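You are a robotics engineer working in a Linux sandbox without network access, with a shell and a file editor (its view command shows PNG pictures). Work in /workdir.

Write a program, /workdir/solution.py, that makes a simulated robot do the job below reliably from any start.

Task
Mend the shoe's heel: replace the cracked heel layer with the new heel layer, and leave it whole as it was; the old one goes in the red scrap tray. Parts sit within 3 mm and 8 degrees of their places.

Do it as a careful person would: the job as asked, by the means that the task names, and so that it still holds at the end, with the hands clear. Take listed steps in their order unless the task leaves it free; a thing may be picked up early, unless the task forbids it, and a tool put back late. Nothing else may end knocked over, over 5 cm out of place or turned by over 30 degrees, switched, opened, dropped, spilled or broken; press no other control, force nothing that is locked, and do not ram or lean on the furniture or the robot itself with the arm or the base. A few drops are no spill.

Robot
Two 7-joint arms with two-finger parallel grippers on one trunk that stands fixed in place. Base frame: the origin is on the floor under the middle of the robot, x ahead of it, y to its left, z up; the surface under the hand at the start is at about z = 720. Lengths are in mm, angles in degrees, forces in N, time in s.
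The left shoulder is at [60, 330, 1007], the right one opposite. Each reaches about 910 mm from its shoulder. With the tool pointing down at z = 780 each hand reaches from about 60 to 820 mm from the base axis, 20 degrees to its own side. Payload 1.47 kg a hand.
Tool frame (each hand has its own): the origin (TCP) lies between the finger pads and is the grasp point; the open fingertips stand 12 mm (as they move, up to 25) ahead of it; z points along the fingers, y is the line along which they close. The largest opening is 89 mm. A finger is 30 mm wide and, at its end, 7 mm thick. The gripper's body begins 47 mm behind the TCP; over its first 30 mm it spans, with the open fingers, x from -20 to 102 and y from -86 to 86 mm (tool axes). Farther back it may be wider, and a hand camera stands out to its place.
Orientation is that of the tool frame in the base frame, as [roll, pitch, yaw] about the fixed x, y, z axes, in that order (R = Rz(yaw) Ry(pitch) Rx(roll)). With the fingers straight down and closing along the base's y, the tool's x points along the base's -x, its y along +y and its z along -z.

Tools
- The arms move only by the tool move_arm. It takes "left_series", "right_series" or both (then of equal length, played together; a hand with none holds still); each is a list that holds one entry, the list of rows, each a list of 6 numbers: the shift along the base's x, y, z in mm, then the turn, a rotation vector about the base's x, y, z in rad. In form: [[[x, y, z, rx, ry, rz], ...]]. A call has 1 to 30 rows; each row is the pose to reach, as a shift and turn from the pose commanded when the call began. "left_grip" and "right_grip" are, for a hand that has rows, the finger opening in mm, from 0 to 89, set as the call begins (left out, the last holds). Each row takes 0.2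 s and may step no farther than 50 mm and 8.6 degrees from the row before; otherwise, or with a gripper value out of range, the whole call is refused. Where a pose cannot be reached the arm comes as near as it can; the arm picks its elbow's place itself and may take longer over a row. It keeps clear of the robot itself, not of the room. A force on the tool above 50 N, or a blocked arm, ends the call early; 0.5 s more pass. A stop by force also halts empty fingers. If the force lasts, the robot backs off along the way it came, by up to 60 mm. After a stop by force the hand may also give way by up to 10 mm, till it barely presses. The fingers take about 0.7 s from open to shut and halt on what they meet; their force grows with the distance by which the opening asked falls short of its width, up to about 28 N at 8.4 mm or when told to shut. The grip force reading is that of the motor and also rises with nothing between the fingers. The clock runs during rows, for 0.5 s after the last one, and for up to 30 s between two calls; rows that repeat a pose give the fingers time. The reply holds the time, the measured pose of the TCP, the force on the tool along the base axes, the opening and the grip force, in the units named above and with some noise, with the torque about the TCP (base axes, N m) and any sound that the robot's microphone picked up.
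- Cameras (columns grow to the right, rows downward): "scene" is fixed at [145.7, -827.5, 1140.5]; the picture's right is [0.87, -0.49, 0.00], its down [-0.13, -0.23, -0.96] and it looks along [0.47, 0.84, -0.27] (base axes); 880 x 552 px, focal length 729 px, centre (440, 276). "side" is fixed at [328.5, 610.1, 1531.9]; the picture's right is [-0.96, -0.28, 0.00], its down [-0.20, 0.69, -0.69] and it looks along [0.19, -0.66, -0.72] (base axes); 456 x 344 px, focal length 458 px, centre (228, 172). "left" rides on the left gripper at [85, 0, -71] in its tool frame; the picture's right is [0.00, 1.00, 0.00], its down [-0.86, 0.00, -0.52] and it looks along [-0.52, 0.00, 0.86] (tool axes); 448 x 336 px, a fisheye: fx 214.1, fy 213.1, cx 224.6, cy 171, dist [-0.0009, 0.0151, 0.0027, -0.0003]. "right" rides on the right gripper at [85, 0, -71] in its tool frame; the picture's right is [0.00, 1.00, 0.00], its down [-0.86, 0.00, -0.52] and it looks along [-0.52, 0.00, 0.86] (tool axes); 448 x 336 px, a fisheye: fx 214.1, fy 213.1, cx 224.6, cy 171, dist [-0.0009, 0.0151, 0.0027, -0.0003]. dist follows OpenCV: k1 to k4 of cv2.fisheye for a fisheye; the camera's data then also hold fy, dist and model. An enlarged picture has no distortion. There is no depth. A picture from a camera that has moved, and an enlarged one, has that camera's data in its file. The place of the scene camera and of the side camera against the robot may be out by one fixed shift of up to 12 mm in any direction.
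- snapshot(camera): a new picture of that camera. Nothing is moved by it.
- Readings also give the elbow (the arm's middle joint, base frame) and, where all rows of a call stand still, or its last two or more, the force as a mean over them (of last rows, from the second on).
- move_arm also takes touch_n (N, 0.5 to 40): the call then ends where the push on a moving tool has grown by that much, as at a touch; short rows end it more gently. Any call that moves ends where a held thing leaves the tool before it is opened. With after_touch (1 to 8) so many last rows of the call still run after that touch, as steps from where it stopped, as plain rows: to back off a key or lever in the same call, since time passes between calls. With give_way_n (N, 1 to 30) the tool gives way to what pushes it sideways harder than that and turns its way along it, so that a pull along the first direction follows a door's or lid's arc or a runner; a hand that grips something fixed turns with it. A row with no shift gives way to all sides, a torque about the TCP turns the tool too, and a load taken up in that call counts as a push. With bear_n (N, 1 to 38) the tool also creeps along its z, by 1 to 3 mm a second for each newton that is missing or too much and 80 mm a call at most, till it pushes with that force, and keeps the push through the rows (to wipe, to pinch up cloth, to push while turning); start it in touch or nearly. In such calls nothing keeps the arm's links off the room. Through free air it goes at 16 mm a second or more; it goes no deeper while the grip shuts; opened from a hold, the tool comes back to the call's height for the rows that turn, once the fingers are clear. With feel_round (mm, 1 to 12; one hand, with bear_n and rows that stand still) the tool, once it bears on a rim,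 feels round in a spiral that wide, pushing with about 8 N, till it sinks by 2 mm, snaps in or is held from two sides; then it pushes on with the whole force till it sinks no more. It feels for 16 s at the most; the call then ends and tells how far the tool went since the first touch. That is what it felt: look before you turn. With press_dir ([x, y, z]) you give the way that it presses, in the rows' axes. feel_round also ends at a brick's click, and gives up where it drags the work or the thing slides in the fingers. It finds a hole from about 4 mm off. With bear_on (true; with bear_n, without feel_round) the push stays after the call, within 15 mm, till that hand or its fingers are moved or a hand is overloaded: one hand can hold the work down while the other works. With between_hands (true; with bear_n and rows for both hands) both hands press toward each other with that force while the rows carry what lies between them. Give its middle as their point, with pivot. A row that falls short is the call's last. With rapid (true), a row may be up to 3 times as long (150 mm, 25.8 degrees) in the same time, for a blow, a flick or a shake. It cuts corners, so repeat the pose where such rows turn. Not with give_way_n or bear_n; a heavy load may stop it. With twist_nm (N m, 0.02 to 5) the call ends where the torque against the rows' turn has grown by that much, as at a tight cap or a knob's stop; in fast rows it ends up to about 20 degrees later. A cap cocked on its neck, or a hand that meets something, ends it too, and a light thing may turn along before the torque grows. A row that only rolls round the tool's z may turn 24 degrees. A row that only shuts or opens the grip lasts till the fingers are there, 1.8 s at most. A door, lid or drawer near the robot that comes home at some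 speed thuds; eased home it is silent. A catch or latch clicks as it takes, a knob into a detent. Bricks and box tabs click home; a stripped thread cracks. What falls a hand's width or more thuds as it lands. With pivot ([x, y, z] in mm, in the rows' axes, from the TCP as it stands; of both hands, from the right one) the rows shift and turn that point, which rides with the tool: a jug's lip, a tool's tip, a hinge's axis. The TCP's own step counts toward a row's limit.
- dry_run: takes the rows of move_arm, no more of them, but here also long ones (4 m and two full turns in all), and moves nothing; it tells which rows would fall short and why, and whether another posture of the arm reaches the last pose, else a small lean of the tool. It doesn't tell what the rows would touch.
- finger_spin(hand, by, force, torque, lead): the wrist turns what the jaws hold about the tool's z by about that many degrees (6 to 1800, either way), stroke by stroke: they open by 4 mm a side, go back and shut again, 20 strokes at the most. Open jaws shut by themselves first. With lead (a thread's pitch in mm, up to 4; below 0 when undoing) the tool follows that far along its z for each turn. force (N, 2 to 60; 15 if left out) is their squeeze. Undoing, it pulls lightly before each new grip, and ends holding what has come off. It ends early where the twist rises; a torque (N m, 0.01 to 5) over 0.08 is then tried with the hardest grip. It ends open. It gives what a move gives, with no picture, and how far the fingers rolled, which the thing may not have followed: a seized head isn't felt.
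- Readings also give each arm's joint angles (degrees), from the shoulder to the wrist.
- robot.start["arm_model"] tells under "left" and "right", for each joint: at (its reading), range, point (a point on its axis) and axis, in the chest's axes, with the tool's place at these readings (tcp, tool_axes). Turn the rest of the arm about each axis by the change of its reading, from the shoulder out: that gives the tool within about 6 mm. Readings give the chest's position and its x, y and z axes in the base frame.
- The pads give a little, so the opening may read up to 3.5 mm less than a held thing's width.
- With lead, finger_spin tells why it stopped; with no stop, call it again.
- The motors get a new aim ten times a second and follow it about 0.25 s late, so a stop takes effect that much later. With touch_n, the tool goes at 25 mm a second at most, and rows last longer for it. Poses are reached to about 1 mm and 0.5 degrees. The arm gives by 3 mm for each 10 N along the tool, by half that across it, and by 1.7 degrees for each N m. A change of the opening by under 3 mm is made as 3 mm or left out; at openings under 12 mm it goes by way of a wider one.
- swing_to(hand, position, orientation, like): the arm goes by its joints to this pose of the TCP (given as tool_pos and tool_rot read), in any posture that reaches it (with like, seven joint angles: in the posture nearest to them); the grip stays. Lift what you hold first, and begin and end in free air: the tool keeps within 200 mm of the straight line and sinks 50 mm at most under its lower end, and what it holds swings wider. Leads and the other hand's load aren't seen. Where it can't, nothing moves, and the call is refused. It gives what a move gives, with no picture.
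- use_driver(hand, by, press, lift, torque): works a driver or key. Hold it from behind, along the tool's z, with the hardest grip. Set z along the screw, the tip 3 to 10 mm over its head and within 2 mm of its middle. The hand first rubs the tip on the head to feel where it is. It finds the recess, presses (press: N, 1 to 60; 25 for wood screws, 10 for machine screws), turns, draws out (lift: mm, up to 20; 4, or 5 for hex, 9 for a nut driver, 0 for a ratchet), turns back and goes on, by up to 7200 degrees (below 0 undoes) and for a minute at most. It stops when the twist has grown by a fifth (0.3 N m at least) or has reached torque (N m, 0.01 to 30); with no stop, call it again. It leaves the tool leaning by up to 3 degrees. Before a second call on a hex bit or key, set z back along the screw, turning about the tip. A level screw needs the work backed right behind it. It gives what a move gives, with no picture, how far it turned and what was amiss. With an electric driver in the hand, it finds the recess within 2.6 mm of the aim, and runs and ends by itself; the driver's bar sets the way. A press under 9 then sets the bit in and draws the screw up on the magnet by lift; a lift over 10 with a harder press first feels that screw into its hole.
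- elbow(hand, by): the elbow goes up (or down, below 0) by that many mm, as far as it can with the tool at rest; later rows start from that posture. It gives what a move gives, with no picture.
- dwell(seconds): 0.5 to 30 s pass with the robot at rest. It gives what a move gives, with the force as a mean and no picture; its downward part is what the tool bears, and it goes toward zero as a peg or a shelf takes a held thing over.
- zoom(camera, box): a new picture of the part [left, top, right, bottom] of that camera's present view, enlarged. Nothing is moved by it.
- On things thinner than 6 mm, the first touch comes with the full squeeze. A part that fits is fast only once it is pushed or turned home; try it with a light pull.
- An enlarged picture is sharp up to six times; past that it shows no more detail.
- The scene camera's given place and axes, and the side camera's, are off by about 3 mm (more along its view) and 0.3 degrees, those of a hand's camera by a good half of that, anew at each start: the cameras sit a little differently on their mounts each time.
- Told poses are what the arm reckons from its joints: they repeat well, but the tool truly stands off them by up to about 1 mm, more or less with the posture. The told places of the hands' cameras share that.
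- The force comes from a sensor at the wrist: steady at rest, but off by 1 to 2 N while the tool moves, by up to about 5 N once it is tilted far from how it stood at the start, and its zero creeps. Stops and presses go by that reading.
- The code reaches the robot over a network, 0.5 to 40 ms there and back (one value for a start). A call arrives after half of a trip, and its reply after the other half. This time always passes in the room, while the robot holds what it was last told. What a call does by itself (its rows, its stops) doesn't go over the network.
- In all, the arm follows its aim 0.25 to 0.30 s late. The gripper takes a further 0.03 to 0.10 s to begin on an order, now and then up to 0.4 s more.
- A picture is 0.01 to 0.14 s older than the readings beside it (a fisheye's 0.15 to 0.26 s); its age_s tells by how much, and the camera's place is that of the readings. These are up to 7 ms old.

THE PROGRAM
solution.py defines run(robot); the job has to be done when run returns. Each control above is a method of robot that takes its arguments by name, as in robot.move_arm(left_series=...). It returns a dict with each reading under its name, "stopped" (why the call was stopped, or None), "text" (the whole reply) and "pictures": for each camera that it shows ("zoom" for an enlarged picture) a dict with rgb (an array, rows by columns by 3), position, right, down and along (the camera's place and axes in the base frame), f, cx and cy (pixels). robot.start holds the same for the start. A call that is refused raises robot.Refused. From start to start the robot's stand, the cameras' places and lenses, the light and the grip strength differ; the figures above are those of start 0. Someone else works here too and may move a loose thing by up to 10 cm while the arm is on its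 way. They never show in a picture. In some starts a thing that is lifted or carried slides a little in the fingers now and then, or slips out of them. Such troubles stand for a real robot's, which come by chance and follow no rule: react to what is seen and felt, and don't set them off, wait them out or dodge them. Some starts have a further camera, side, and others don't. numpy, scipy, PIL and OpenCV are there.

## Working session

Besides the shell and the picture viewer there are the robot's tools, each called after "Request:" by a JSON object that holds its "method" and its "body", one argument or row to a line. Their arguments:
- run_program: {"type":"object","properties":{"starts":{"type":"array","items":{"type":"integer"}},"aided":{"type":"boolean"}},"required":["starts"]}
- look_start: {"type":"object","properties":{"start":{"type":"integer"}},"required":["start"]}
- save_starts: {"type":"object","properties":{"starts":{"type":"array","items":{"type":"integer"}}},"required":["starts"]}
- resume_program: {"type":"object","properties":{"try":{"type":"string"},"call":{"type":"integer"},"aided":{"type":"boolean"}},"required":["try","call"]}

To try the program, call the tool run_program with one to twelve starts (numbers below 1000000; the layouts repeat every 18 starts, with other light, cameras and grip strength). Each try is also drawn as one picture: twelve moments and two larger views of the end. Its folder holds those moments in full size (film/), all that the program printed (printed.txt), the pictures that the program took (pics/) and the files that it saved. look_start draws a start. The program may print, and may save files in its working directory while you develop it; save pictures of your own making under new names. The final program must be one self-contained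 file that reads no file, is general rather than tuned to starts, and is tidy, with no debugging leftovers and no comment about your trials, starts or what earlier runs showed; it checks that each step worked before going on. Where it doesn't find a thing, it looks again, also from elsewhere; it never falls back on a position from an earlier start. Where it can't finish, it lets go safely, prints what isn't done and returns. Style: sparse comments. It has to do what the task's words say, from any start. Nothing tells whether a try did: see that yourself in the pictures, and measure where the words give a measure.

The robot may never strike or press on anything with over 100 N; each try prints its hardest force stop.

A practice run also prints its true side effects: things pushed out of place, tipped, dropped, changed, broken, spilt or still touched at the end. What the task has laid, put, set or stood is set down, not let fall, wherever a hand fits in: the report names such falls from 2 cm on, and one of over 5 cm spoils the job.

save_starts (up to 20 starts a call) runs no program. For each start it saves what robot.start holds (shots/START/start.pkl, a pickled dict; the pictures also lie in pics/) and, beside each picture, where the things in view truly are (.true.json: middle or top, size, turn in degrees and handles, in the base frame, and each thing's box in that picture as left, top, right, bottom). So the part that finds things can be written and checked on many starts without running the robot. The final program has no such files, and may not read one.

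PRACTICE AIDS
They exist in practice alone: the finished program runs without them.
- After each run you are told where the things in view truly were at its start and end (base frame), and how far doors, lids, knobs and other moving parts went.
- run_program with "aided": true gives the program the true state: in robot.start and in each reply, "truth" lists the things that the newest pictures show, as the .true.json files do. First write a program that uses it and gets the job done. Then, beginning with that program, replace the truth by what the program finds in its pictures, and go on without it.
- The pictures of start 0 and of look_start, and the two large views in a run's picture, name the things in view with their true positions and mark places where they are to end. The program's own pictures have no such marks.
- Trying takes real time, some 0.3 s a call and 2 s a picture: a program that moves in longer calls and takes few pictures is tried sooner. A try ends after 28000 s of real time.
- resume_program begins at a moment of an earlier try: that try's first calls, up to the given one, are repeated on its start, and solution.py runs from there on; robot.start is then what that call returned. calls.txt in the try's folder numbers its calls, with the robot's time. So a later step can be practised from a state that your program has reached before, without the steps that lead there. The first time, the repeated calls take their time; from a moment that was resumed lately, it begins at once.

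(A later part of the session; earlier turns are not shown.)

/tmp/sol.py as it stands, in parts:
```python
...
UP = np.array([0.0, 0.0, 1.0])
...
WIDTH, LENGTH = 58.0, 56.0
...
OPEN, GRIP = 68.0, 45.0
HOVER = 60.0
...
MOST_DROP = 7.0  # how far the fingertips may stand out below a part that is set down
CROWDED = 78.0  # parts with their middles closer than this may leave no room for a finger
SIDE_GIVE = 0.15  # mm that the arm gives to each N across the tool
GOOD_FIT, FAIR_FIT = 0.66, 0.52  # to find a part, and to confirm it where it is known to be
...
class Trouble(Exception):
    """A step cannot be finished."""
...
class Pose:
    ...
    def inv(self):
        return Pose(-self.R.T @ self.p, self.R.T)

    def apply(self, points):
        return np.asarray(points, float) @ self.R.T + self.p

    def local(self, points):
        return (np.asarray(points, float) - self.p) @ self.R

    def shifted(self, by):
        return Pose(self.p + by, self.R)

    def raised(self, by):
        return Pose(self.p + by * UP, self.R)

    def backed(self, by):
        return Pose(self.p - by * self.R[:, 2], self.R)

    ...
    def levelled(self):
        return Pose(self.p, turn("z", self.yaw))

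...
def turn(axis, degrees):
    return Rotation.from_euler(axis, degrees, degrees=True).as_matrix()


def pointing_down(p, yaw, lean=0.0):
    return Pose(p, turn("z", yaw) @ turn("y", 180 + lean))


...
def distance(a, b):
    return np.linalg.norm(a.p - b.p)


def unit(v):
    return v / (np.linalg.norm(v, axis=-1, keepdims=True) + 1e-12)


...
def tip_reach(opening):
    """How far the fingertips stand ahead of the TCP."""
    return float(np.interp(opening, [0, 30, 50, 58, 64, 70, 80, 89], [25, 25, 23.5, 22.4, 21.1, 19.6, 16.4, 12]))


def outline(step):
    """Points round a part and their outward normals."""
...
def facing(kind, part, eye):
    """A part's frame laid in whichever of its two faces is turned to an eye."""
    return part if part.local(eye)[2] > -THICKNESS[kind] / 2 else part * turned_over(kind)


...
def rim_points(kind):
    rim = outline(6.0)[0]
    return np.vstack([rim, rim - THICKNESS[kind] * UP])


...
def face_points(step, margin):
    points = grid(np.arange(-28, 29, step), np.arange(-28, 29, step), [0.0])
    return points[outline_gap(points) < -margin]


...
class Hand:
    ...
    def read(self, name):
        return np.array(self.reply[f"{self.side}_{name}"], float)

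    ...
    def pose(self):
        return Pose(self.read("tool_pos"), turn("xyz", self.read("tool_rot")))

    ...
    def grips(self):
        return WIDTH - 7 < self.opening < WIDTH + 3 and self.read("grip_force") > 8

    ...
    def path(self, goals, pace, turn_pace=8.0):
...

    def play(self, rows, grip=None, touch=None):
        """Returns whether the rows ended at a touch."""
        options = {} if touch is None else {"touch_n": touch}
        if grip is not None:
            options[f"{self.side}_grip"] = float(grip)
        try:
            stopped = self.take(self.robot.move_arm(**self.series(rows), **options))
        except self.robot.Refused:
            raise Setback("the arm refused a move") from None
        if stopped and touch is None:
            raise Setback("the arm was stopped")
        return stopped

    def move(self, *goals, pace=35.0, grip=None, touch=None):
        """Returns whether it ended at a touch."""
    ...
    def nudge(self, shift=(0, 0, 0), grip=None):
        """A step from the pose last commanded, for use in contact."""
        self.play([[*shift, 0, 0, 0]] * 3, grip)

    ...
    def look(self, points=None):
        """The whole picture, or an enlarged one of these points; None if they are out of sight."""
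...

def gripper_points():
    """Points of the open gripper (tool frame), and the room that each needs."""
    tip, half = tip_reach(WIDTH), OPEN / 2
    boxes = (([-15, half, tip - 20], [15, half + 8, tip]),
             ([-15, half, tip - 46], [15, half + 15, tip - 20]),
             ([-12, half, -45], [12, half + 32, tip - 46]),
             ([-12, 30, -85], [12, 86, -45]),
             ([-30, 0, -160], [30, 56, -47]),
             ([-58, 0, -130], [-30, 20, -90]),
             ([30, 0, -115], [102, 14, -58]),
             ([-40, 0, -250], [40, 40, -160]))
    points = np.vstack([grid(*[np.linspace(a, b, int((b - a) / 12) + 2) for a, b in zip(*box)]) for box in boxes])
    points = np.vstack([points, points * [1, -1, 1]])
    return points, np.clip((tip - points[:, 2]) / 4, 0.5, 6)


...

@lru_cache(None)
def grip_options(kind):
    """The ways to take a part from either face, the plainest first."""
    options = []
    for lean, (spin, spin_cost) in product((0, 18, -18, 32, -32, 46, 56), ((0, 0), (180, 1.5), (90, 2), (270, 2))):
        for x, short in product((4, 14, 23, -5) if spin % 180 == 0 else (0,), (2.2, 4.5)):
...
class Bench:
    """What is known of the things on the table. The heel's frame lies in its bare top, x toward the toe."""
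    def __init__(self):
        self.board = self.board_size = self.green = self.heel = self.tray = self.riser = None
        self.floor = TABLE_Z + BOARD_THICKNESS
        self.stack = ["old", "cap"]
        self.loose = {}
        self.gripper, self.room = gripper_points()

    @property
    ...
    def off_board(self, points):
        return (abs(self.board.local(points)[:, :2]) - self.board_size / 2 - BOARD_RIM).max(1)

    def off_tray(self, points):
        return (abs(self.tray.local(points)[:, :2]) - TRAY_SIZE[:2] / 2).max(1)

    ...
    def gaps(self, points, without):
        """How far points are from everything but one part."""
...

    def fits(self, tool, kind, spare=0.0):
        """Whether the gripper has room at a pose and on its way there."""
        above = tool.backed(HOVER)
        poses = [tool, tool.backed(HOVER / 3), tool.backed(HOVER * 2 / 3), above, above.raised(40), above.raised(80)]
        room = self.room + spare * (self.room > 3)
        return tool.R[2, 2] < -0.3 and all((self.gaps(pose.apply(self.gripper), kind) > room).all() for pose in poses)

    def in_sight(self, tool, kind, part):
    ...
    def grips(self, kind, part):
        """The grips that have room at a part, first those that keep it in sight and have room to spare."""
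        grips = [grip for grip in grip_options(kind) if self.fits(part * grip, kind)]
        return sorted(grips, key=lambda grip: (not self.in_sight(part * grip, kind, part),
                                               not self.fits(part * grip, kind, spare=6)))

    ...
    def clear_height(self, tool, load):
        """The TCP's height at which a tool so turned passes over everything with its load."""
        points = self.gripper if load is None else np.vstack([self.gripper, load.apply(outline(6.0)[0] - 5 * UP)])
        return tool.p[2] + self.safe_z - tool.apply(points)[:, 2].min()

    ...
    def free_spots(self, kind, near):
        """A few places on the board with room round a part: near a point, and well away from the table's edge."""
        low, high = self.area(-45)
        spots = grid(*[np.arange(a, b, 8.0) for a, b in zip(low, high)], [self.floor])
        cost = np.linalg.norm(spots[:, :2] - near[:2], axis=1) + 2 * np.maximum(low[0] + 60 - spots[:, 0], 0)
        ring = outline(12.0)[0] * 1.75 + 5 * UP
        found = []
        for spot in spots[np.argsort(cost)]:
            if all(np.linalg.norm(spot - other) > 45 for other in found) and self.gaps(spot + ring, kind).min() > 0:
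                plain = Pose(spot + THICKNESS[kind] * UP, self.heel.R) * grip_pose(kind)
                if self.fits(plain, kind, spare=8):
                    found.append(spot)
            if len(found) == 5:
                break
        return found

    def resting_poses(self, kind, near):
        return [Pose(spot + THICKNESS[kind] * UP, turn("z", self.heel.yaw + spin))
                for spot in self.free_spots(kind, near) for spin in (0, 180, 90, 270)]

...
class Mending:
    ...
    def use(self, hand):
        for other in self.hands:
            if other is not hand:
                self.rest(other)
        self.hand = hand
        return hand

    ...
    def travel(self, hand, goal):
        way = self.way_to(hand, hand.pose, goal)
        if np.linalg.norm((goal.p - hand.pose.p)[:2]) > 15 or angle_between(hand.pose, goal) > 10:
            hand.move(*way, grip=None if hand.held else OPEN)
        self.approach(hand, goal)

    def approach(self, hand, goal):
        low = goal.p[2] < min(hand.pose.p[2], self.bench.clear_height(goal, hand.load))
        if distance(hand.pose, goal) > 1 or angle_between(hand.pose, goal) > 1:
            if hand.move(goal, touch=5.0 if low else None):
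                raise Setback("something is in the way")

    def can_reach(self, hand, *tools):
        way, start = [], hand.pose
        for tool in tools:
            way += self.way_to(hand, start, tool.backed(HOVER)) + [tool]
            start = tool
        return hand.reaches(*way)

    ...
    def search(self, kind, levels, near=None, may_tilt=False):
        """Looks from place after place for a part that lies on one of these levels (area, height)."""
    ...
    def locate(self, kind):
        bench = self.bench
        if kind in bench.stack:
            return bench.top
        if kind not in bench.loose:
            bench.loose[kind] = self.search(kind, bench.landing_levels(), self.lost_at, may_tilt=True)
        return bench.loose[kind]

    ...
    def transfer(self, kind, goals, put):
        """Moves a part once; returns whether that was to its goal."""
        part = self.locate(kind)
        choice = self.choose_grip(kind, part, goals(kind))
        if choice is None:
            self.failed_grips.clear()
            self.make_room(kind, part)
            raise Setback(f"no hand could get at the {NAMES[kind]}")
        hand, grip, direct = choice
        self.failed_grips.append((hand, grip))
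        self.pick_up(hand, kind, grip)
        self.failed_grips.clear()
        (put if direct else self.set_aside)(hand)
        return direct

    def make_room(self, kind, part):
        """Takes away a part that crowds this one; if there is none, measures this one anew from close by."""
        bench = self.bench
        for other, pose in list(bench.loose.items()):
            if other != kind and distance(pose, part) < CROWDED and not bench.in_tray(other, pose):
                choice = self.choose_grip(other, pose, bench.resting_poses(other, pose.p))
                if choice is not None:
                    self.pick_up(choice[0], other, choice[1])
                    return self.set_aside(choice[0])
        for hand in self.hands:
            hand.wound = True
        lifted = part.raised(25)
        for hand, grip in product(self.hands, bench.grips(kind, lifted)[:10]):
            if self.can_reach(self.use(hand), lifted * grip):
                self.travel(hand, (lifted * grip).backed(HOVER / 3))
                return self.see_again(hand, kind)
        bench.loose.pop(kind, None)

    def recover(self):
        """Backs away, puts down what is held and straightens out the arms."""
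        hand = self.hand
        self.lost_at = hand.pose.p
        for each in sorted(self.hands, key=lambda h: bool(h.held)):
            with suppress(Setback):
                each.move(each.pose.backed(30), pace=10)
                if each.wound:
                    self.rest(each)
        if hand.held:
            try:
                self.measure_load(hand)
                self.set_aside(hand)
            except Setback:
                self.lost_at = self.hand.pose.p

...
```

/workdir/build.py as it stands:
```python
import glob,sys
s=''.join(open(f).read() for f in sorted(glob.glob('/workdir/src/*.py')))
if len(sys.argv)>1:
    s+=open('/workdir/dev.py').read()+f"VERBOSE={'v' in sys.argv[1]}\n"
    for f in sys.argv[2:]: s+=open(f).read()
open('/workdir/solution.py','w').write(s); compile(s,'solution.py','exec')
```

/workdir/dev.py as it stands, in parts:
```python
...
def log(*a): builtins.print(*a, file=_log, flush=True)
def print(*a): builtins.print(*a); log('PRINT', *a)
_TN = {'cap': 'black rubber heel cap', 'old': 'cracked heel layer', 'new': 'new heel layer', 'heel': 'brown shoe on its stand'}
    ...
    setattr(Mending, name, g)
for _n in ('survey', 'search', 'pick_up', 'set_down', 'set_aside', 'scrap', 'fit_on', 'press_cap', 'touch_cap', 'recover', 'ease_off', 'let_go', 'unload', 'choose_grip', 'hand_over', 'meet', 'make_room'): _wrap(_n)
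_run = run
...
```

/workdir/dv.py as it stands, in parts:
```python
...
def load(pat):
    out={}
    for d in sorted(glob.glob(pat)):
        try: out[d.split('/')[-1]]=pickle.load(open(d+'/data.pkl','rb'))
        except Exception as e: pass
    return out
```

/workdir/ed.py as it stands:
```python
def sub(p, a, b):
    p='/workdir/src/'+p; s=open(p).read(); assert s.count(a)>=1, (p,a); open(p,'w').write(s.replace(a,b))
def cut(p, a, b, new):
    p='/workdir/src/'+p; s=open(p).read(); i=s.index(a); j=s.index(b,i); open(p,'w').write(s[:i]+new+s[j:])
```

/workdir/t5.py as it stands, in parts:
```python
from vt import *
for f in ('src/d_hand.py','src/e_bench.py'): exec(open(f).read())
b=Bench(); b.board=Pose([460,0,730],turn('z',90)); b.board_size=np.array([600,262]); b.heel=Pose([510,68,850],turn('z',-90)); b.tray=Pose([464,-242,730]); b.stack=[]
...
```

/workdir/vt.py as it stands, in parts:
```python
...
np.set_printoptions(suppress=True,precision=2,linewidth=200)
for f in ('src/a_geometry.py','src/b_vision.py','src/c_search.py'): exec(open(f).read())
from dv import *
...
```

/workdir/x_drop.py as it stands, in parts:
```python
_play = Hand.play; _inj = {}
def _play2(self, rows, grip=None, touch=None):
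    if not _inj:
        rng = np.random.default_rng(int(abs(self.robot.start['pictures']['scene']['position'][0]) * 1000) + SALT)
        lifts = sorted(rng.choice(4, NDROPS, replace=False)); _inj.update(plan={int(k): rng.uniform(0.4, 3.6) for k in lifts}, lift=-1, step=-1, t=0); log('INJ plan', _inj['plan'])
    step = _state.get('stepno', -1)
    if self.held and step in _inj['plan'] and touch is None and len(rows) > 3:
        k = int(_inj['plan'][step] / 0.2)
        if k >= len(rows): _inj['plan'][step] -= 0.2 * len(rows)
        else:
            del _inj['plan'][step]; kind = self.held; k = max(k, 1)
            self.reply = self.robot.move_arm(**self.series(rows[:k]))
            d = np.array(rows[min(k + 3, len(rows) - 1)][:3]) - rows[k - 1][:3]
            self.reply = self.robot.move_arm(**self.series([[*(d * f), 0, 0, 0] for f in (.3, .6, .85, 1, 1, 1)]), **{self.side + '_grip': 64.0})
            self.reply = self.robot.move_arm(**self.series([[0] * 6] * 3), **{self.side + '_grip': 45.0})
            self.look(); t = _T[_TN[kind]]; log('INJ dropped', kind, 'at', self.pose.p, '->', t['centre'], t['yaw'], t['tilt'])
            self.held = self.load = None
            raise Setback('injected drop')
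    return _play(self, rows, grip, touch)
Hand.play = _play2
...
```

View /workdir/m.png

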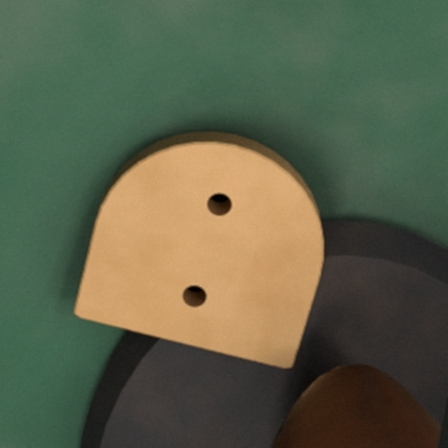

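```bash
cd /workdir; cp -r src bak/src_makeroom; cat > /tmp/e.py <<'EOF'
import sys; sys.path.insert(0,'/workdir')
from ed import *
sub('d_hand.py','''def gripper_points():
    """Points of the open gripper (tool frame), and the room that each needs."""
    tip, half = tip_reach(WIDTH), OPEN / 2
''','''@lru_cache(None)
def gripper_points(shut=False):
    """Points of the gripper (tool frame), and the room that each needs."""
    tip, half = (tip_reach(0), 0) if shut else (tip_reach(WIDTH), OPEN / 2)
''')
sub('d_hand.py','''    def play(self, rows, grip=None, touch=None):
        """Returns whether the rows ended at a touch."""
        options = {} if touch is None else {"touch_n": touch}
''','''    def play(self, rows, grip=None, touch=None, **options):
        """Returns whether the rows ended at a touch."""
        if touch is not None:
            options["touch_n"] = touch
''')
sub('e_bench.py','''        self.gripper, self.room = gripper_points()
''','')
sub('e_bench.py','''    def fits(self, tool, kind, spare=0.0):
''','''    def fits(self, tool, kind, spare=0.0, shut=False):
''')
sub('e_bench.py','''        room = self.room + spare * (self.room > 3)
        return tool.R[2, 2] < -0.3 and all((self.gaps(pose.apply(self.gripper), kind) > room).all() for pose in poses)
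''','''        points, room = gripper_points(shut)
        room = room + spare * (room > 3)
        return tool.tilt > 123 and all((self.gaps(pose.apply(points), kind) > room).all() for pose in poses)
''')
sub('e_bench.py','''        points = self.gripper if load is None else np.vstack([self.gripper, load.apply(outline(6.0)[0] - 5 * UP)])
''','''        points = gripper_points()[0]
        if load is not None:
            points = np.vstack([points, load.apply(outline(6.0)[0] - 5 * UP)])
''')
sub('e_bench.py','''    def resting_poses(self, kind, near):
''','''    def drags(self, kind, part):
        """Ways to draw a part to a free spot with the shut fingertips on its face: the tool's pose and its shift."""
        face = facing(kind, part, part.p + 100 * UP)
        rim = face.apply(outline(6.0)[0])
        for spot in self.free_spots(kind, part.p):
            way = (spot - face.p) * [1, 1, 0]
            if face.p[2] < self.floor + 25 and self.gaps(np.vstack([rim + k / 6 * way for k in range(1, 6)]), kind).min() > 0:
                point = face.apply(14 * unit(face.R.T @ way * [1, 1, 0]))
                yaw = np.degrees(np.arctan2(way[1], way[0]))
                for lean, side in product((15, 30, 45, 55), (1, -1)):
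                    tool = pointing_down(point, yaw + 90 - 90 * side, lean * side) * Pose([-15 * side, 0, tip_reach(0)]).inv()
                    if self.fits(tool, kind, shut=True):
                        yield tool, way

    def resting_poses(self, kind, near):
''')
sub('a_geometry.py','''CROWDED = 78.0  # parts with their middles closer than this may leave no room for a finger
''','')
cut('f_job.py','''    def make_room(self, kind, part):
''','''    def recover(self):''','''    def draw_out(self, kind, part):
        """Drags a part from where no grip has room; it has to be looked for afterwards."""
        self.bench.loose.pop(kind, None)
        self.lost_at = part.p
        for (tool, way), hand in product(self.bench.drags(kind, part), self.hands):
            if self.can_reach(self.use(hand), tool, tool.shifted(way)):
                self.travel(hand, tool.backed(HOVER))
                hand.nudge(grip=0)
                self.approach(hand, tool.raised(6).backed(10))
                if hand.move(tool.raised(-8), pace=2, touch=3.0):
                    rows = [[*shift, 0, 0, 0] for shift in np.linspace(0, way, 24)]
                    hand.play(rows, bear_n=6.0, press_dir=[0, 0, -1])
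                hand.move(hand.pose.raised(6).backed(HOVER), pace=12)
                return hand.nudge(grip=OPEN)
        for hand in self.hands:
            hand.wound = True

''')
sub('f_job.py','self.make_room(kind, part)','self.draw_out(kind, part)')
EOF
python3 /tmp/e.py; python3 build.py; cp solution.py /tmp/sol.py; sed -i "s/'make_room'/'draw_out'/" dev.py; sed -i 's/def _play2(self, rows, grip=None, touch=None):/def _play2(self, rows, grip=None, touch=None, **o):/; s/return _play(self, rows, grip, touch)/return _play(self, rows, grip, touch, **o)/' x_drop.py
cat > cov2.py <<'EOF'
import sys; sys.path.insert(0,'/tmp')
from sol import *
np.set_printoptions(suppress=True,precision=1,linewidth=200)
b=Bench(); b.board=Pose([410,0,730],turn('z',90)); b.board_size=np.array([640.,200]); b.heel=Pose([460,68,850],turn('z',-90)); b.stack=[]; b.tray=Pose([410,-240,730],turn('z',90))
b.riser=Pose([440,201,746],turn('z',-82)); b.loose['cap']=Pose([365,139,740],turn('z',-90))
n_=np.array([-1.5,2.1,9.7]); n_/=np.linalg.norm(n_); part=Pose([425.5,113.6,746],Rotation.from_rotvec(np.cross(UP,n_)).as_matrix()@turn('z',-100))
print(b.free_spots('new',part.p)); 
for t,w in b.drags('new',part): print(t.p,t.R[:,2]*10,t.R[:,0]*10,w)
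rng=np.random.default_rng(0); n=0; st={'grip':0,'drag':0}; bad=[]
while n<150:
    p=Pose([460+rng.uniform(-110,110),68+rng.uniform(-260,110),739],turn('z',rng.uniform(0,360)))
    if distance(p,b.loose['cap'])<58 or distance(p,b.riser)<50: continue
    pts=rim_points('new'); q=b.heel.local(p.apply(pts)); e=np.hypot((q[:,0]-44)/88,q[:,1]/66)
    if b.off_tray(p.apply(pts)).min()<0: continue
    if e.min()<1:
        c=b.heel.local(p.p); ec=np.hypot((c[0]-44)/88,c[1]/66)
        if ec<0.98: p=p.raised(9)
        else:
            u=b.heel.R@unit(np.array([(44-c[0])/88**2,-c[1]/66**2,0])); s=(p.apply(pts)-p.p)@u; inn=s[e<1].min()
            a=np.arctan2(9,inn-s.min()); p=Pose(p.p+UP*(-s.min())*np.sin(a),Rotation.from_rotvec(np.cross(u,UP)*a).as_matrix()@p.R)
    q=b.heel.local(p.apply(pts))
    if (np.hypot((q[:,0]-46)/30,q[:,1]/20)<1).any(): continue
    n+=1
    if b.grips('new',p): st['grip']+=1
    elif next(b.drags('new',p),None): st['drag']+=1
    else: bad.append(b.heel.local(p.p)[:2].round().astype(int).tolist())
print(st,len(bad),sorted(bad,key=lambda v:v[1]))
EOF
time python3 cov2.py
```

```text
[array([451., 181., 730.]), array([427., 221., 730.]), array([459., 269., 730.]), array([371., 221., 730.]), array([379., 269., 730.])]
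[433.3 133.  772.4] [-2.5 -6.6 -7.1] [-2.5 -6.6  7.1] [25.5 67.4 -0. ]
[433.3 133.  772.4] [-2.5 -6.6 -7.1] [ 2.5  6.6 -7.1] [25.5 67.4 -0. ]
[435.  137.5 770.7] [-2.9 -7.7 -5.7] [-2.  -5.4  8.2] [25.5 67.4 -0. ]
[426.1 126.8 772.3] [-0.1 -5.  -8.7] [-0.1 -8.7  5. ] [  1.5 107.4  -0. ]
[426.1 126.8 772.3] [-0.1 -5.  -8.7] [ 0.1  8.7 -5. ] [  1.5 107.4  -0. ]
[426.2 134.4 771.5] [-0.1 -7.1 -7.1] [-0.1 -7.1  7.1] [  1.5 107.4  -0. ]
[426.2 134.4 771.5] [-0.1 -7.1 -7.1] [ 0.1  7.1 -7.1] [  1.5 107.4  -0. ]
[426.3 139.2 769.8] [-0.1 -8.2 -5.7] [-0.1 -5.7  8.2] [  1.5 107.4  -0. ]
[428.8 126.5 772.8] [-1.1 -4.9 -8.7] [-1.8 -8.5  5. ] [ 33.5 155.4  -0. ]
[428.8 126.5 772.8] [-1.1 -4.9 -8.7] [ 1.8  8.5 -5. ] [ 33.5 155.4  -0. ]
[430.3 133.9 771.9] [-1.5 -6.9 -7.1] [-1.5 -6.9  7.1] [ 33.5 155.4  -0. ]
[430.3 133.9 771.9] [-1.5 -6.9 -7.1] [ 1.5  6.9 -7.1] [ 33.5 155.4  -0. ]
[431.4 138.6 770.3] [-1.7 -8.  -5.7] [-1.2 -5.6  8.2] [ 33.5 155.4  -0. ]
{'grip': 48, 'drag': 14} 88 [[25, -66], [3, -60], [104, -44], [160, -42], [204, -36], [101, -34], [197, -33], [178, -32], [185, -23], [151, -22], [187, -21], [-26, -13], [164, -5], [188, 3], [176, 6], [117, 13], [164, 14], [188, 17], [149, 18], [189, 18], [134, 20], [135, 21], [-7, 21], [189, 23], [118, 25], [107, 27], [160, 30], [159, 34], [168, 34], [-4, 37], [142, 38], [126, 38], [-21, 38], [116, 41], [139, 43], [151, 44], [81, 48], [228, 50], [229, 50], [228, 55], [97, 56], [81, 56], [70, 57], [33, 58], [54, 64], [175, 65], [42, 65], [53, 68], [79, 68], [82, 71], [106, 71], [44, 71], [119, 74], [-20, 74], [103, 76], [-44, 77], [248, 79], [169, 79], [143, 81], [85, 82], [71, 84], [-41, 84], [176, 85], [26, 85], [176, 86], [44, 87], [197, 87], [134, 88], [94, 88], [84, 91], [-44, 91], [106, 94], [217, 95], [7, 95], [-42, 96], [117, 96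], [213, 98], [186, 98], [90, 99], [123, 101], [74, 104], [-72, 104], [42, 105], [6, 106], [-50, 106], [162, 108], [143, 109], [-29, 109]]
real	1m18.092s
user	1m13.180s
sys	0m4.624s
```

```bash
cd /workdir; cat > land.py <<'EOF'
import glob,re,numpy as np,cv2
pts=[]
for f in sorted(glob.glob('runs/*/log.txt')):
    s=open(f).read()
    m=re.search(r'choose_grip #\d+ t[\d.]+ cap \[ *([\d.-]+) +([\d.-]+)',s)
    if not m: continue
    h=np.array([float(m[1]),float(m[2])])
    for m in re.finditer(r'INJ dropped (\w+) at .*?-> \[([\d.-]+), ([\d.-]+), ([\d.-]+)\] ([\d.-]+) (\d+)',s):
        pts.append(('inj',m[1],float(m[2])-h[0],float(m[3])-h[1],float(m[4]),int(m[6])))
    for m in re.finditer(r'slipped out of the fingers.*?choose_grip #\d+ t[\d.]+ (\w+) \[ *([\d.-]+) +([\d.-]+) +([\d.-]+)',s,re.S):
        pts.append(('real',m[1],float(m[2])-h[0],float(m[3])-h[1],float(m[4]),0))
im=np.full((900,700,3),255,np.uint8)
P=lambda x,y:(int(350+x*1.3),int(330-y*1.3))
cv2.ellipse(im,P(0,-44),(int(66*1.3),int(88*1.3)),0,0,360,(0,0,0)); cv2.circle(im,P(0,0),38,(0,0,0)); cv2.ellipse(im,P(0,-148),(int(49*1.3),int(76*1.3)),0,0,360,(0,0,0))
cv2.rectangle(im,P(-150,252),P(50,-388),(0,160,0))
for k,kind,x,y,z,t in pts: cv2.circle(im,P(x,y),5 if z<800 else 8,(0,0,255) if k=='real' else (255,0,0),-1 if z<800 else 1)
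cv2.imwrite('m.png',im); print(len(pts),sum(p[0]=='real' for p in pts))
print([(p[1],round(p[2]),round(p[3]),round(p[4])) for p in pts if p[0]=='real'])
EOF
python3 land.py
```

```text
163 30
[('cap', -100, 81, 741), ('new', 10, 190, 740), ('cap', -31, 70, 741), ('new', -11, 79, 738), ('old', 0, 0, 858), ('new', -20, 127, 748), ('new', -18, 123, 746), ('cap', -73, 19, 744), ('new', -24, 127, 745), ('new', 37, 94, 739), ('cap', 0, 0, 871), ('new', -20, 132, 745), ('new', -20, 132, 746), ('cap', -122, 112, 730), ('new', -28, 156, 742), ('cap', -90, 74, 740), ('new', 29, 189, 739), ('cap', -74, 48, 739), ('old', -95, -56, 740), ('cap', -52, -94, 742), ('new', -19, 132, 746), ('old', -129, -1, 739), ('new', -18, 130, 744), ('new', -8, 131, 745), ('new', -19, 133, 746), ('new', -21, 130, 745), ('new', -20, 134, 745), ('cap', -117, 35, 739), ('new', -14, 81, 739), ('new', -32, 160, 744)]
```

View /workdir/m.png

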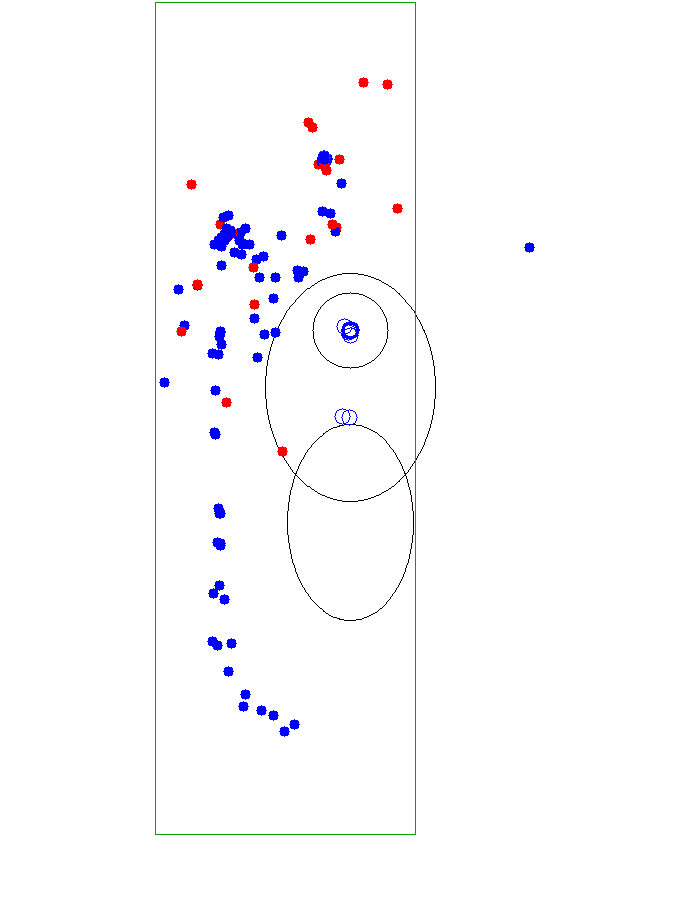

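```bash
cd /workdir; cat > /tmp/e.py <<'EOF'
import sys; sys.path.insert(0,'/workdir')
from ed import *
sub('e_bench.py','''        ring = outline(12.0)[0] * 1.75 + 5 * UP
''','''        patch = face_points(7, 0) * 1.85 + 5 * UP
''')
sub('e_bench.py','''self.gaps(spot + ring, kind)''','''self.gaps(spot + patch, kind)''')
cut('e_bench.py','''    def drags(self, kind, part):''','''    def resting_poses''','''    def drags(self, kind, part):
        """Ways to draw a part to a free spot with the shut fingertips on its face: the tool's pose and its shift."""
        face = facing(kind, part, part.p + 100 * UP)
        rim = face.apply(outline(6.0)[0] - 4 * UP)
        ways = [(spot - face.p) * [1, 1, 0] for spot in self.free_spots(kind, part.p) if face.p[2] < spot[2] + 25]
        for lean, way, side in product((15, 30, 45, 55), ways, (1, -1)):
            if self.gaps(np.vstack([rim + share * way for share in np.linspace(0.2, 1, 8)]), kind).min() > -1:
                point = face.apply(14 * unit(face.R.T @ way * [1, 1, 0]))
                yaw = np.degrees(np.arctan2(side * way[1], side * way[0]))
                tool = pointing_down(point, yaw, side * lean) * Pose([-15 * side, 0, tip_reach(0)]).inv()
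                if self.fits(tool, kind, shut=True):
                    yield tool, way

''')
s=open('/workdir/cov2.py').read()
s=s.replace("    if distance(p,b.loose","    if p.p[0]>470 and p.p[1]<120: continue\n    if distance(p,b.loose")
open('/workdir/cov2.py','w').write(s)
EOF
python3 /tmp/e.py; python3 build.py; cp solution.py /tmp/sol.py; python3 cov2.py > /tmp/c1 & sleep 2; mkdir -p /tmp/v2; sed 's/tool.tilt > 123/tool.tilt > 107.5/' solution.py > /tmp/v2/sol.py; sed "s#'/tmp'#'/tmp/v2'#" cov2.py > /tmp/cov3.py; python3 /tmp/cov3.py | tail -1; wait; cat /tmp/c1
```

```text
{'grip': 92, 'drag': 6} 52 [[211, -102], [82, -71], [212, -63], [58, -58], [160, -57], [-26, -56], [-24, -47], [104, -44], [160, -42], [122, -42], [-35, -39], [81, -39], [204, -36], [-23, -36], [101, -34], [197, -33], [178, -32], [-79, -32], [182, -28], [-2, -27], [170, -26], [196, -25], [-19, -25], [185, -23], [-32, -23], [151, -22], [187, -21], [-43, -19], [-26, -13], [-32, -10], [-45, -7], [139, -7], [-44, -6], [164, -5], [212, -5], [187, -4], [138, 0], [188, 3], [176, 6], [178, 10], [-103, 41], [-55, 54], [-82, 66], [-56, 72], [-69, 77], [-69, 79], [-71, 83], [-66, 85], [-58, 87], [-83, 101], [-72, 104], [-80, 108]]
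[array([459., 261., 730.]), array([371., 221., 730.]), array([379., 269., 730.])]
{'grip': 87, 'drag': 6} 57 [[211, -102], [82, -71], [25, -66], [212, -63], [3, -60], [58, -58], [160, -57], [-26, -56], [123, -51], [-24, -47], [104, -44], [160, -42], [122, -42], [-35, -39], [81, -39], [-52, -39], [204, -36], [-23, -36], [101, -34], [197, -33], [178, -32], [-79, -32], [182, -28], [-2, -27], [170, -26], [196, -25], [-19, -25], [185, -23], [-32, -23], [151, -22], [187, -21], [-43, -19], [-50, -16], [-26, -13], [-32, -10], [-45, -7], [139, -7], [-44, -6], [164, -5], [212, -5], [187, -4], [138, 0], [188, 3], [176, 6], [178, 10], [-103, 41], [-55, 54], [-82, 66], [-56, 72], [-69, 77], [-69, 79], [-71, 83], [-66, 85], [-58, 87], [-83, 101], [-72, 104], [-80, 108]]
```

```bash
cd /workdir; python3 - <<'EOF'
import json,glob
f=sorted(glob.glob('shots/0/**/*.true.json',recursive=True))[0]
d=json.load(open(f)); 
for t in (d if isinstance(d,list) else d.get('things',d)): print({k:t[k] for k in t if k in('name','centre','size','yaw')})
EOF
```

```text
{'name': 'new heel layer', 'centre': [490.0, 201.0, 741.0], 'size': [56.0, 58.0, 9.0], 'yaw': -82.0}
{'name': 'black rubber heel cap', 'centre': [510.0, 68.0, 864.0], 'size': [56.0, 58.0, 10.0], 'yaw': -90.0}
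{'name': 'cracked heel layer', 'centre': [510.0, 68.0, 854.0], 'size': [56.0, 58.0, 9.0], 'yaw': -90.0}
{'name': 'heel scrap', 'size': [104.0, 124.0], 'yaw': -90.0}
{'name': 'brown shoe on its stand', 'centre': [510.0, -20.0, 797.0], 'size': [267.0, 132.0, 134.0], 'yaw': -90.0}
{'name': 'red scrap tray', 'centre': [460.0, -240.0, 744.0], 'size': [110.0, 130.0, 28.0], 'yaw': -90.0}
{'name': 'green work board', 'centre': [460.0, 0.0, 728.0], 'size': [620.0, 280.0, 17.0], 'yaw': -90.0}
```

```bash
cd /workdir; cat > /tmp/e.py <<'EOF'
import sys; sys.path.insert(0,'/workdir')
from ed import *
cut('e_bench.py','''    def drags(self, kind, part):''','''    def resting_poses''','''    def drags(self, kind, part):
        """Ways to draw a part into the open with the shut fingertips on its face: the tool's pose and its shift."""
        face = facing(kind, part, part.p + 100 * UP)
        rim = face.apply(outline(6.0)[0] - 4 * UP)

        def helps(way):
            end = face.levelled().shifted(way)
            return (end.p[2] < self.floor + 25 and self.off_board(rim + way).max() < 0
                    and self.gaps(np.vstack([rim + share * way for share in np.linspace(0.2, 1, 8)]), kind).min() > -1
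                    and any(self.fits(end * grip, kind, spare=4) for grip in grip_options(kind)[:16]))

        ways = filter(helps, (turn("z", yaw)[:, 0] * length for length in (35, 60, 90) for yaw in range(0, 360, 15)))
        for lean, way, side in product((15, 30, 45, 55), ways, (1, -1)):
            point = face.apply(16 * unit(face.R.T @ way * [1, 1, 0]))
            tool = pointing_down(point, np.degrees(np.arctan2(side * way[1], side * way[0])), side * lean)
            tool = tool * Pose([15 * side, 0, -tip_reach(0)])
            if self.fits(tool, kind, shut=True):
                yield tool, way

''')
s=open('/workdir/cov2.py').read()
s=s.replace("[640.,200]","[602.,262]").replace("for t,w in b.drags('new',part): print","for t,w in list(b.drags('new',part))[:5]: print")
open('/workdir/cov2.py','w').write(s)
EOF
python3 /tmp/e.py; python3 build.py; cp solution.py /tmp/sol.py; python3 cov2.py > /tmp/c1 & sleep 2; mkdir -p /tmp/v2; sed 's/tool.tilt > 123/tool.tilt > 107.5/' solution.py > /tmp/v2/sol.py; sed "s#'/tmp'#'/tmp/v2'#" cov2.py > /tmp/cov3.py; python3 /tmp/cov3.py | tail -1; wait; cat /tmp/c1
```

```text
{'grip': 103, 'drag': 28} 19 [[-26, -56], [-32, -46], [81, -39], [101, -34], [-79, -32], [-2, -27], [170, -26], [196, -25], [-19, -25], [-26, -13], [-32, -10], [139, -7], [164, -5], [212, -5], [187, -4], [138, 0], [188, 3], [176, 6], [178, 10]]
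[array([380., 240., 730.]), array([484., 248., 730.]), array([332., 224., 730.])]
[430.  128.2 772.6] [-1.3 -4.8 -8.7] [-2.2 -8.4  5. ] [ 9.1 33.8  0. ]
[430.  128.2 772.6] [-1.3 -4.8 -8.7] [ 2.2  8.4 -5. ] [ 9.1 33.8  0. ]
[426.  128.8 771.9] [-0.  -5.  -8.7] [-0.  -8.7  5. ] [ 0. 60.  0.]
[426.  128.8 771.9] [-0.  -5.  -8.7] [ 0.   8.7 -5. ] [ 0. 60.  0.]
[426.  128.8 771.9] [-0.  -5.  -8.7] [-0.  -8.7  5. ] [ 0. 90.  0.]
{'grip': 98, 'drag': 33} 19 [[-26, -56], [-32, -46], [81, -39], [101, -34], [-79, -32], [-2, -27], [170, -26], [196, -25], [-19, -25], [-26, -13], [-32, -10], [139, -7], [164, -5], [212, -5], [187, -4], [138, 0], [188, 3], [176, 6], [178, 10]]
```

```bash
cd /workdir; cat > x_drag.py <<'EOF'
_fc = Mending.fit_new; _once = {}
def _fn(self):
    if not _once:
        _once[1] = 1
        for kind, lean, side, way in (('cap', 15, 1, [0, 60, 0]), ('cap', 45, -1, [0, -50, 0]), ('cap', 30, 1, [-20, 50, 0]), ('new', 15, 1, [0, -70, 0]), ('new', 30, -1, [10, 35, 0])):
            part = self.locate(kind); way = np.array(way, float)
            def drags(k, p):
                point = part.apply(16 * unit(part.R.T @ way * [1, 1, 0]))
                for s in (side, -side):
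                    for l in (lean, 15, 0.01):
                        tool = pointing_down(point, np.degrees(np.arctan2(s * way[1], s * way[0])), s * l) * Pose([15 * s, 0, -tip_reach(0)])
                        if self.bench.fits(tool, kind, shut=True): log('TRY', l, s); yield tool, way
            self.bench.drags = drags
            t0 = np.array(_T[_TN[kind]]['centre'])
            try: self.draw_out(kind, part)
            except Setback as e: log('SETBACK', e); self.recover()
            self.hand.look(); log('DRAG', kind, lean, way, t0, '->', np.array(_T[_TN[kind]]['centre']) - t0, _T[_TN[kind]]['yaw'], _T[_TN[kind]]['tilt'])
        raise Trouble('test over')
Mending.fit_new = _fn
Mending.scrap_old = lambda self: True
EOF
python3 build.py v x_drag.py
```

```text
(no output)
```

Request:
{"method": "run_program", "body": {
  "starts": [0,1],
  "aided": true
}}

```text
start 0: the program ran to its end; ended at 237 s after 128 calls; force stops 0; side effects: none; picture: runs/038_start0/film.png
truly, at the start (base frame, mm): new heel layer middle [490.0, 201.0, 741.0], turned -82.0 degrees; black rubber heel cap middle [510.0, 68.0, 864.0], turned -90.0 degrees; cracked heel layer middle [510.0, 68.0, 854.0], turned -90.0 degrees; heel scrap top [460.0, -240.0, 734.0], turned -90.0 degrees; brown shoe on its stand middle [510.0, -20.0, 797.0], turned -90.0 degrees; red scrap tray middle [460.0, -240.0, 744.0], turned -90.0 degrees; green work board middle [460.0, 0.0, 728.0], turned -90.0 degrees
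truly, at the end (base frame, mm): new heel layer middle [490.0, 201.0, 741.0], turned -82.0 degrees; black rubber heel cap middle [415.0, 138.0, 735.0], turned -91.0 degrees; cracked heel layer middle [509.0, 68.0, 854.0], turned -88.0 degrees; heel scrap top [460.0, -240.0, 734.0], turned -90.0 degrees; red scrap tray middle [460.0, -240.0, 744.0], turned -90.0 degrees; cream brush cup middle [660.0, -370.0, 768.0], turned -90.0 degrees; brown shoe on its stand middle [511.0, -19.0, 797.0], turned -89.0 degrees
Stopped: test over. Not done: fit the new layer; press the cap home.

start 1: the program ran to its end; ended at 245 s after 150 calls; force stops 1, the hardest at 50 N; side effects: none; picture: runs/038_start1/film.png
truly, at the start (base frame, mm): new heel layer middle [490.0, 251.0, 741.0], turned -82.0 degrees; black rubber heel cap middle [510.0, 118.0, 864.0], turned -90.0 degrees; cracked heel layer middle [510.0, 118.0, 854.0], turned -90.0 degrees; heel scrap top [460.0, -190.0, 734.0], turned -90.0 degrees; brown shoe on its stand middle [510.0, 30.0, 797.0], turned -90.0 degrees; green work board middle [460.0, 50.0, 728.0], turned -90.0 degrees; red scrap tray middle [460.0, -190.0, 744.0], turned -90.0 degrees
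truly, at the end (base frame, mm): new heel layer middle [490.0, 251.0, 741.0], turned -82.0 degrees; black rubber heel cap middle [414.0, 153.0, 758.0], turned -90.0 degrees; cracked heel layer middle [511.0, 119.0, 854.0], turned -92.0 degrees; heel scrap top [460.0, -190.0, 734.0], turned -90.0 degrees; red scrap tray middle [460.0, -190.0, 744.0], turned -90.0 degrees; cream brush cup middle [660.0, -320.0, 768.0], turned -90.0 degrees; brown shoe on its stand middle [511.0, 31.0, 797.0], turned -90.0 degrees; steel dish for used swabs middle [650.0, -450.0, 729.0], turned -2.0 degrees; green work board middle [460.0, 50.0, 728.0], turned -90.0 degrees
Stopped: test over. Not done: fit the new layer; press the cap home.
```

```bash
cd /workdir; for s in 0 1; do grep "DRAG\|TRY\|SETBACK\|Error" runs/038_start$s/log.txt; done; awk '/draw_out/{f=1} f' runs/038_start0/log.txt | grep -v "^  fit" | cut -c1-170 | head -30
```

```text
TRY 15 1
TRY 15 1
TRY 0.01 1
TRY 15 -1
TRY 15 -1
TRY 0.01 -1
DRAG cap 15 [ 0. 60.  0.] [415. 138. 735.] -> [0. 0. 0.] -90.0 0
TRY 0.01 -1
TRY 0.01 1
DRAG cap 45 [  0. -50.   0.] [415. 138. 735.] -> [0. 1. 0.] -90.0 0
TRY 30 1
TRY 15 1
TRY 30 -1
TRY 15 -1
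TRY 0.01 -1
DRAG cap 30 [-20.  50.   0.] [415. 139. 735.] -> [ 0. -1.  0.] -91.0 0
TRY 15 1
TRY 15 1
TRY 0.01 1
SETBACK the arm fell short
DRAG new 15 [  0. -70.   0.] [490. 201. 741.] -> [0. 0. 0.] -82.0 0
TRY 30 -1
TRY 15 -1
TRY 0.01 -1
TRY 30 1
TRY 15 1
TRY 0.01 1
DRAG new 30 [10. 35.  0.] [490. 201. 741.] -> [0. 0. 0.] -82.0 0
TRY 15 1
TRY 15 1
TRY 0.01 1
TRY 15 -1
TRY 15 -1
TRY 0.01 -1
DRAG cap 15 [ 0. 60.  0.] [415. 185. 735.] -> [0. 0. 0.] -91.0 0
TRY 0.01 -1
TRY 0.01 1
DRAG cap 45 [  0. -50.   0.] [415. 185. 735.] -> [ -1. -32.  23.] -89.0 90
TRY 30 1
TRY 15 1
TRY 0.01 1
TRY 30 -1
TRY 15 -1
TRY 0.01 -1
SETBACK something is in the way
DRAG cap 30 [-20.  50.   0.] [414. 153. 758.] -> [0. 0. 0.] -90.0 90
TRY 15 1
TRY 15 1
TRY 0.01 1
SETBACK the arm was stopped
DRAG new 15 [  0. -70.   0.] [490. 251. 741.] -> [0. 0. 0.] -82.0 0
TRY 30 -1
TRY 15 -1
TRY 0.01 -1
TRY 30 1
TRY 15 1
TRY 0.01 1
DRAG new 30 [10. 35.  0.] [490. 251. 741.] -> [0. 0. 0.] -82.0 0
draw_out #48 t68.5 cap [415.5 137.6 740.7]
TRY 15 1
TRY 15 1
TRY 0.01 1
TRY 15 -1
TRY 15 -1
TRY 0.01 -1
   dry left hand would fall short: row 15, 16, 17, 18, 19, 20, 21, 22, 23, 24, 25, 26 (row 15: joint 7 at its end (1 is at the shoulder); short by 0.0 mm and
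   #50 t71.9 l [ 379.8  340.5 1056.9] F [ 0.  -0.4  0. ] w 67.7 0.1 [] 
   dry right hand would fall short: row 13, 14, 15, 16, 17, 18, 19, 20, 21, 22, 23, 24 (row 13: joint 7 at its end (1 is at the shoulder); short by 1.0 mm an
   dry left hand would fall short: row 13, 14, 15, 16, 17, 18, 19, 20, 21, 22, 23, 24 (row 13: joint 7 at its end (1 is at the shoulder); short by 3.0 mm and
   dry right hand would fall short: row 13, 14, 15, 16, 17, 18, 19, 20, 21, 22, 23, 24 (row 13: joint 7 at its end (1 is at the shoulder); short by 1.0 mm an
   dry left hand would fall short: row 12, 13, 14, 15, 16, 17, 18, 19, 20, 21, 22 (row 12: joint 2, 7 at its end (1 is at the shoulder); short by 5.0 mm and 
   dry right hand would fall short: row 12, 13, 14, 15, 16, 17, 18, 19, 20, 21, 22 (row 12: joint 7 at its end (1 is at the shoulder); short by 0.0 mm and 4.
   #57 t74.5 l [415.1 160.9 911.6] F [ 0.4 -0.2  0. ] w 67.7 0.1 [] 
   #58 t78.9 l [416.2 161.2 827. ] F [ 0.1 -0.1  0.3] w 67.7 0.0 [] 
   #59 t80.7 l [416.5 161.4 827.1] F [0.3 0.1 0.4] w 0.0 23.2 [] 
   #60 t83.5 l [414.7 148.  784.3] F [ 0.2 -0.3  0.1] w 0.0 22.7 [] 
   #61 t86.0 l [415.9 146.3 768.3] F [ 0.3 -0.3  0.5] w 0.0 21.6 [] stopped in row 10 (left hand): the force on the tool changed by as much as 
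   #62 t91.4 l [416.2 204.7 758. ] F [ 0.2 -4.1  5. ] w 0.0 22.3 [] 
   #63 t93.6 l [414.7 221.8 819.6] F [ 0.5 -0.1  0.1] w 0.0 22.9 [] 
   #64 t95.4 l [414.8 221.7 819.6] F [ 0.3  0.  -0.1] w 67.9 0.0 [] 
DRAG cap 15 [ 0. 60.  0.] [415. 138. 735.] -> [0. 0. 0.] -90.0 0
search #65 t95.4 cap  
   #67 t97.8 l [355.9 137.8 986.9] F [0.2 0.5 0.3] w 67.9 0.1 [] 
draw_out #69 t97.8 cap [416.3 137.4 740.7]
TRY 0.01 -1
TRY 0.01 1
   #71 t103.0 l [408.5 136.5 918.8] F [0.4 0.  0.1] w 67.9 0.1 [] 
   #72 t104.5 l [416.9 135.9 909.2] F [0.3 0.3 0.1] w 67.9 0.1 [] 
```

```bash
cd /workdir; cp bak/src_makeroom/* src/; cat > /tmp/e.py <<'EOF'
import sys; sys.path.insert(0,'/workdir')
from ed import *
sub('e_bench.py','''        ring = outline(12.0)[0] * 1.75 + 5 * UP
''','''        patch = face_points(7, 0) * 1.8 + 5 * UP
''')
sub('e_bench.py','''self.gaps(spot + ring, kind)''','''self.gaps(spot + patch, kind)''')
EOF
python3 /tmp/e.py; sed -i "s/'draw_out'/'make_room'/" dev.py; sed -i 's/, touch=None, \*\*o):/, touch=None):/; s/grip, touch, \*\*o)/grip, touch)/' x_drop.py; python3 build.py; cp solution.py /tmp/sol.py
cat > solution.py <<'EOF'
import pickle, numpy as np
def run(robot):
    out=[]
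    T={t['name']:t for t in robot.start['truth']}
    c=np.array(T['black rubber heel cap']['centre'])
    for cam in ('scene','side'):
        if cam not in robot.start['pictures']: continue
        p=robot.start['pictures'][cam]
        P=c+np.array([[x,y,z] for x in(-70,70) for y in (-230,60) for z in (-140,10)])
        L=(P-p['position'])@np.array([p['right'],p['down'],p['along']]).T
        q=np.c_[p['cx']+p['f']*L[:,0]/L[:,2],p['cy']+p['f']*L[:,1]/L[:,2]]
        out.append(robot.zoom(camera=cam,box=[int(v) for v in (*q.min(0),*q.max(0))])['pictures']['zoom'])
    pickle.dump((c,out),open('z.pkl','wb'))
EOF
```

```text
(no output)
```

Request:
{"method": "run_program", "body": {
  "starts": [83,0,68],
  "aided": true
}}

```text
start 83: the program ran to its end; ended at 0 s after 2 calls; force stops 0; side effects: none; picture: runs/039_start83/film.png
truly, at the start (base frame, mm): new heel layer middle [440.0, 201.0, 741.0], turned -82.0 degrees; black rubber heel cap middle [460.0, 68.0, 864.0], turned -90.0 degrees; cracked heel layer middle [460.0, 68.0, 854.0], turned -90.0 degrees; heel scrap top [410.0, -240.0, 734.0], turned -90.0 degrees; brown shoe on its stand middle [460.0, -19.0, 797.0], turned -90.0 degrees; red scrap tray middle [410.0, -240.0, 744.0], turned -90.0 degrees; green work board middle [410.0, 0.0, 728.0], turned -90.0 degrees; cream brush cup middle [610.0, -370.0, 768.0], turned -90.0 degrees
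truly, at the end (base frame, mm): new heel layer middle [440.0, 201.0, 741.0], turned -82.0 degrees; black rubber heel cap middle [460.0, 68.0, 864.0], turned -90.0 degrees; cracked heel layer middle [460.0, 68.0, 854.0], turned -90.0 degrees; heel scrap top [410.0, -240.0, 734.0], turned -90.0 degrees; brown shoe on its stand middle [460.0, -19.0, 797.0], turned -90.0 degrees; red scrap tray middle [410.0, -240.0, 744.0], turned -90.0 degrees; green work board middle [410.0, 0.0, 728.0], turned -90.0 degrees; cream brush cup middle [610.0, -370.0, 768.0], turned -90.0 degrees

start 0: the program ran to its end; ended at 0 s after 2 calls; force stops 0; side effects: none; picture: runs/039_start0/film.png
truly, at the start (base frame, mm): new heel layer middle [490.0, 201.0, 741.0], turned -82.0 degrees; black rubber heel cap middle [510.0, 68.0, 864.0], turned -90.0 degrees; cracked heel layer middle [510.0, 68.0, 854.0], turned -90.0 degrees; heel scrap top [460.0, -240.0, 734.0], turned -90.0 degrees; brown shoe on its stand middle [510.0, -20.0, 797.0], turned -90.0 degrees; red scrap tray middle [460.0, -240.0, 744.0], turned -90.0 degrees; green work board middle [460.0, 0.0, 728.0], turned -90.0 degrees
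truly, at the end (base frame, mm): new heel layer middle [490.0, 201.0, 741.0], turned -82.0 degrees; black rubber heel cap middle [510.0, 68.0, 864.0], turned -90.0 degrees; cracked heel layer middle [510.0, 68.0, 854.0], turned -90.0 degrees; heel scrap top [460.0, -240.0, 734.0], turned -90.0 degrees; brown shoe on its stand middle [510.0, -20.0, 797.0], turned -90.0 degrees; red scrap tray middle [460.0, -240.0, 744.0], turned -90.0 degrees; green work board middle [460.0, 0.0, 728.0], turned -90.0 degrees

start 68: the program ran to its end; ended at 0 s after 2 calls; force stops 0; side effects: none; picture: runs/039_start68/film.png
truly, at the start (base frame, mm): new heel layer middle [440.0, 201.0, 741.0], turned -82.0 degrees; black rubber heel cap middle [460.0, 68.0, 864.0], turned -90.0 degrees; cracked heel layer middle [460.0, 68.0, 854.0], turned -90.0 degrees; heel scrap top [410.0, -240.0, 734.0], turned -90.0 degrees; brown shoe on its stand middle [460.0, -20.0, 797.0], turned -90.0 degrees; red scrap tray middle [410.0, -240.0, 744.0], turned -90.0 degrees; green work board middle [410.0, 0.0, 728.0], turned -90.0 degrees
truly, at the end (base frame, mm): new heel layer middle [440.0, 201.0, 741.0], turned -82.0 degrees; black rubber heel cap middle [460.0, 68.0, 864.0], turned -90.0 degrees; cracked heel layer middle [460.0, 68.0, 854.0], turned -90.0 degrees; heel scrap top [410.0, -240.0, 734.0], turned -90.0 degrees; brown shoe on its stand middle [460.0, -20.0, 797.0], turned -90.0 degrees; red scrap tray middle [410.0, -240.0, 744.0], turned -90.0 degrees; green work board middle [410.0, 0.0, 728.0], turned -90.0 degrees
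```

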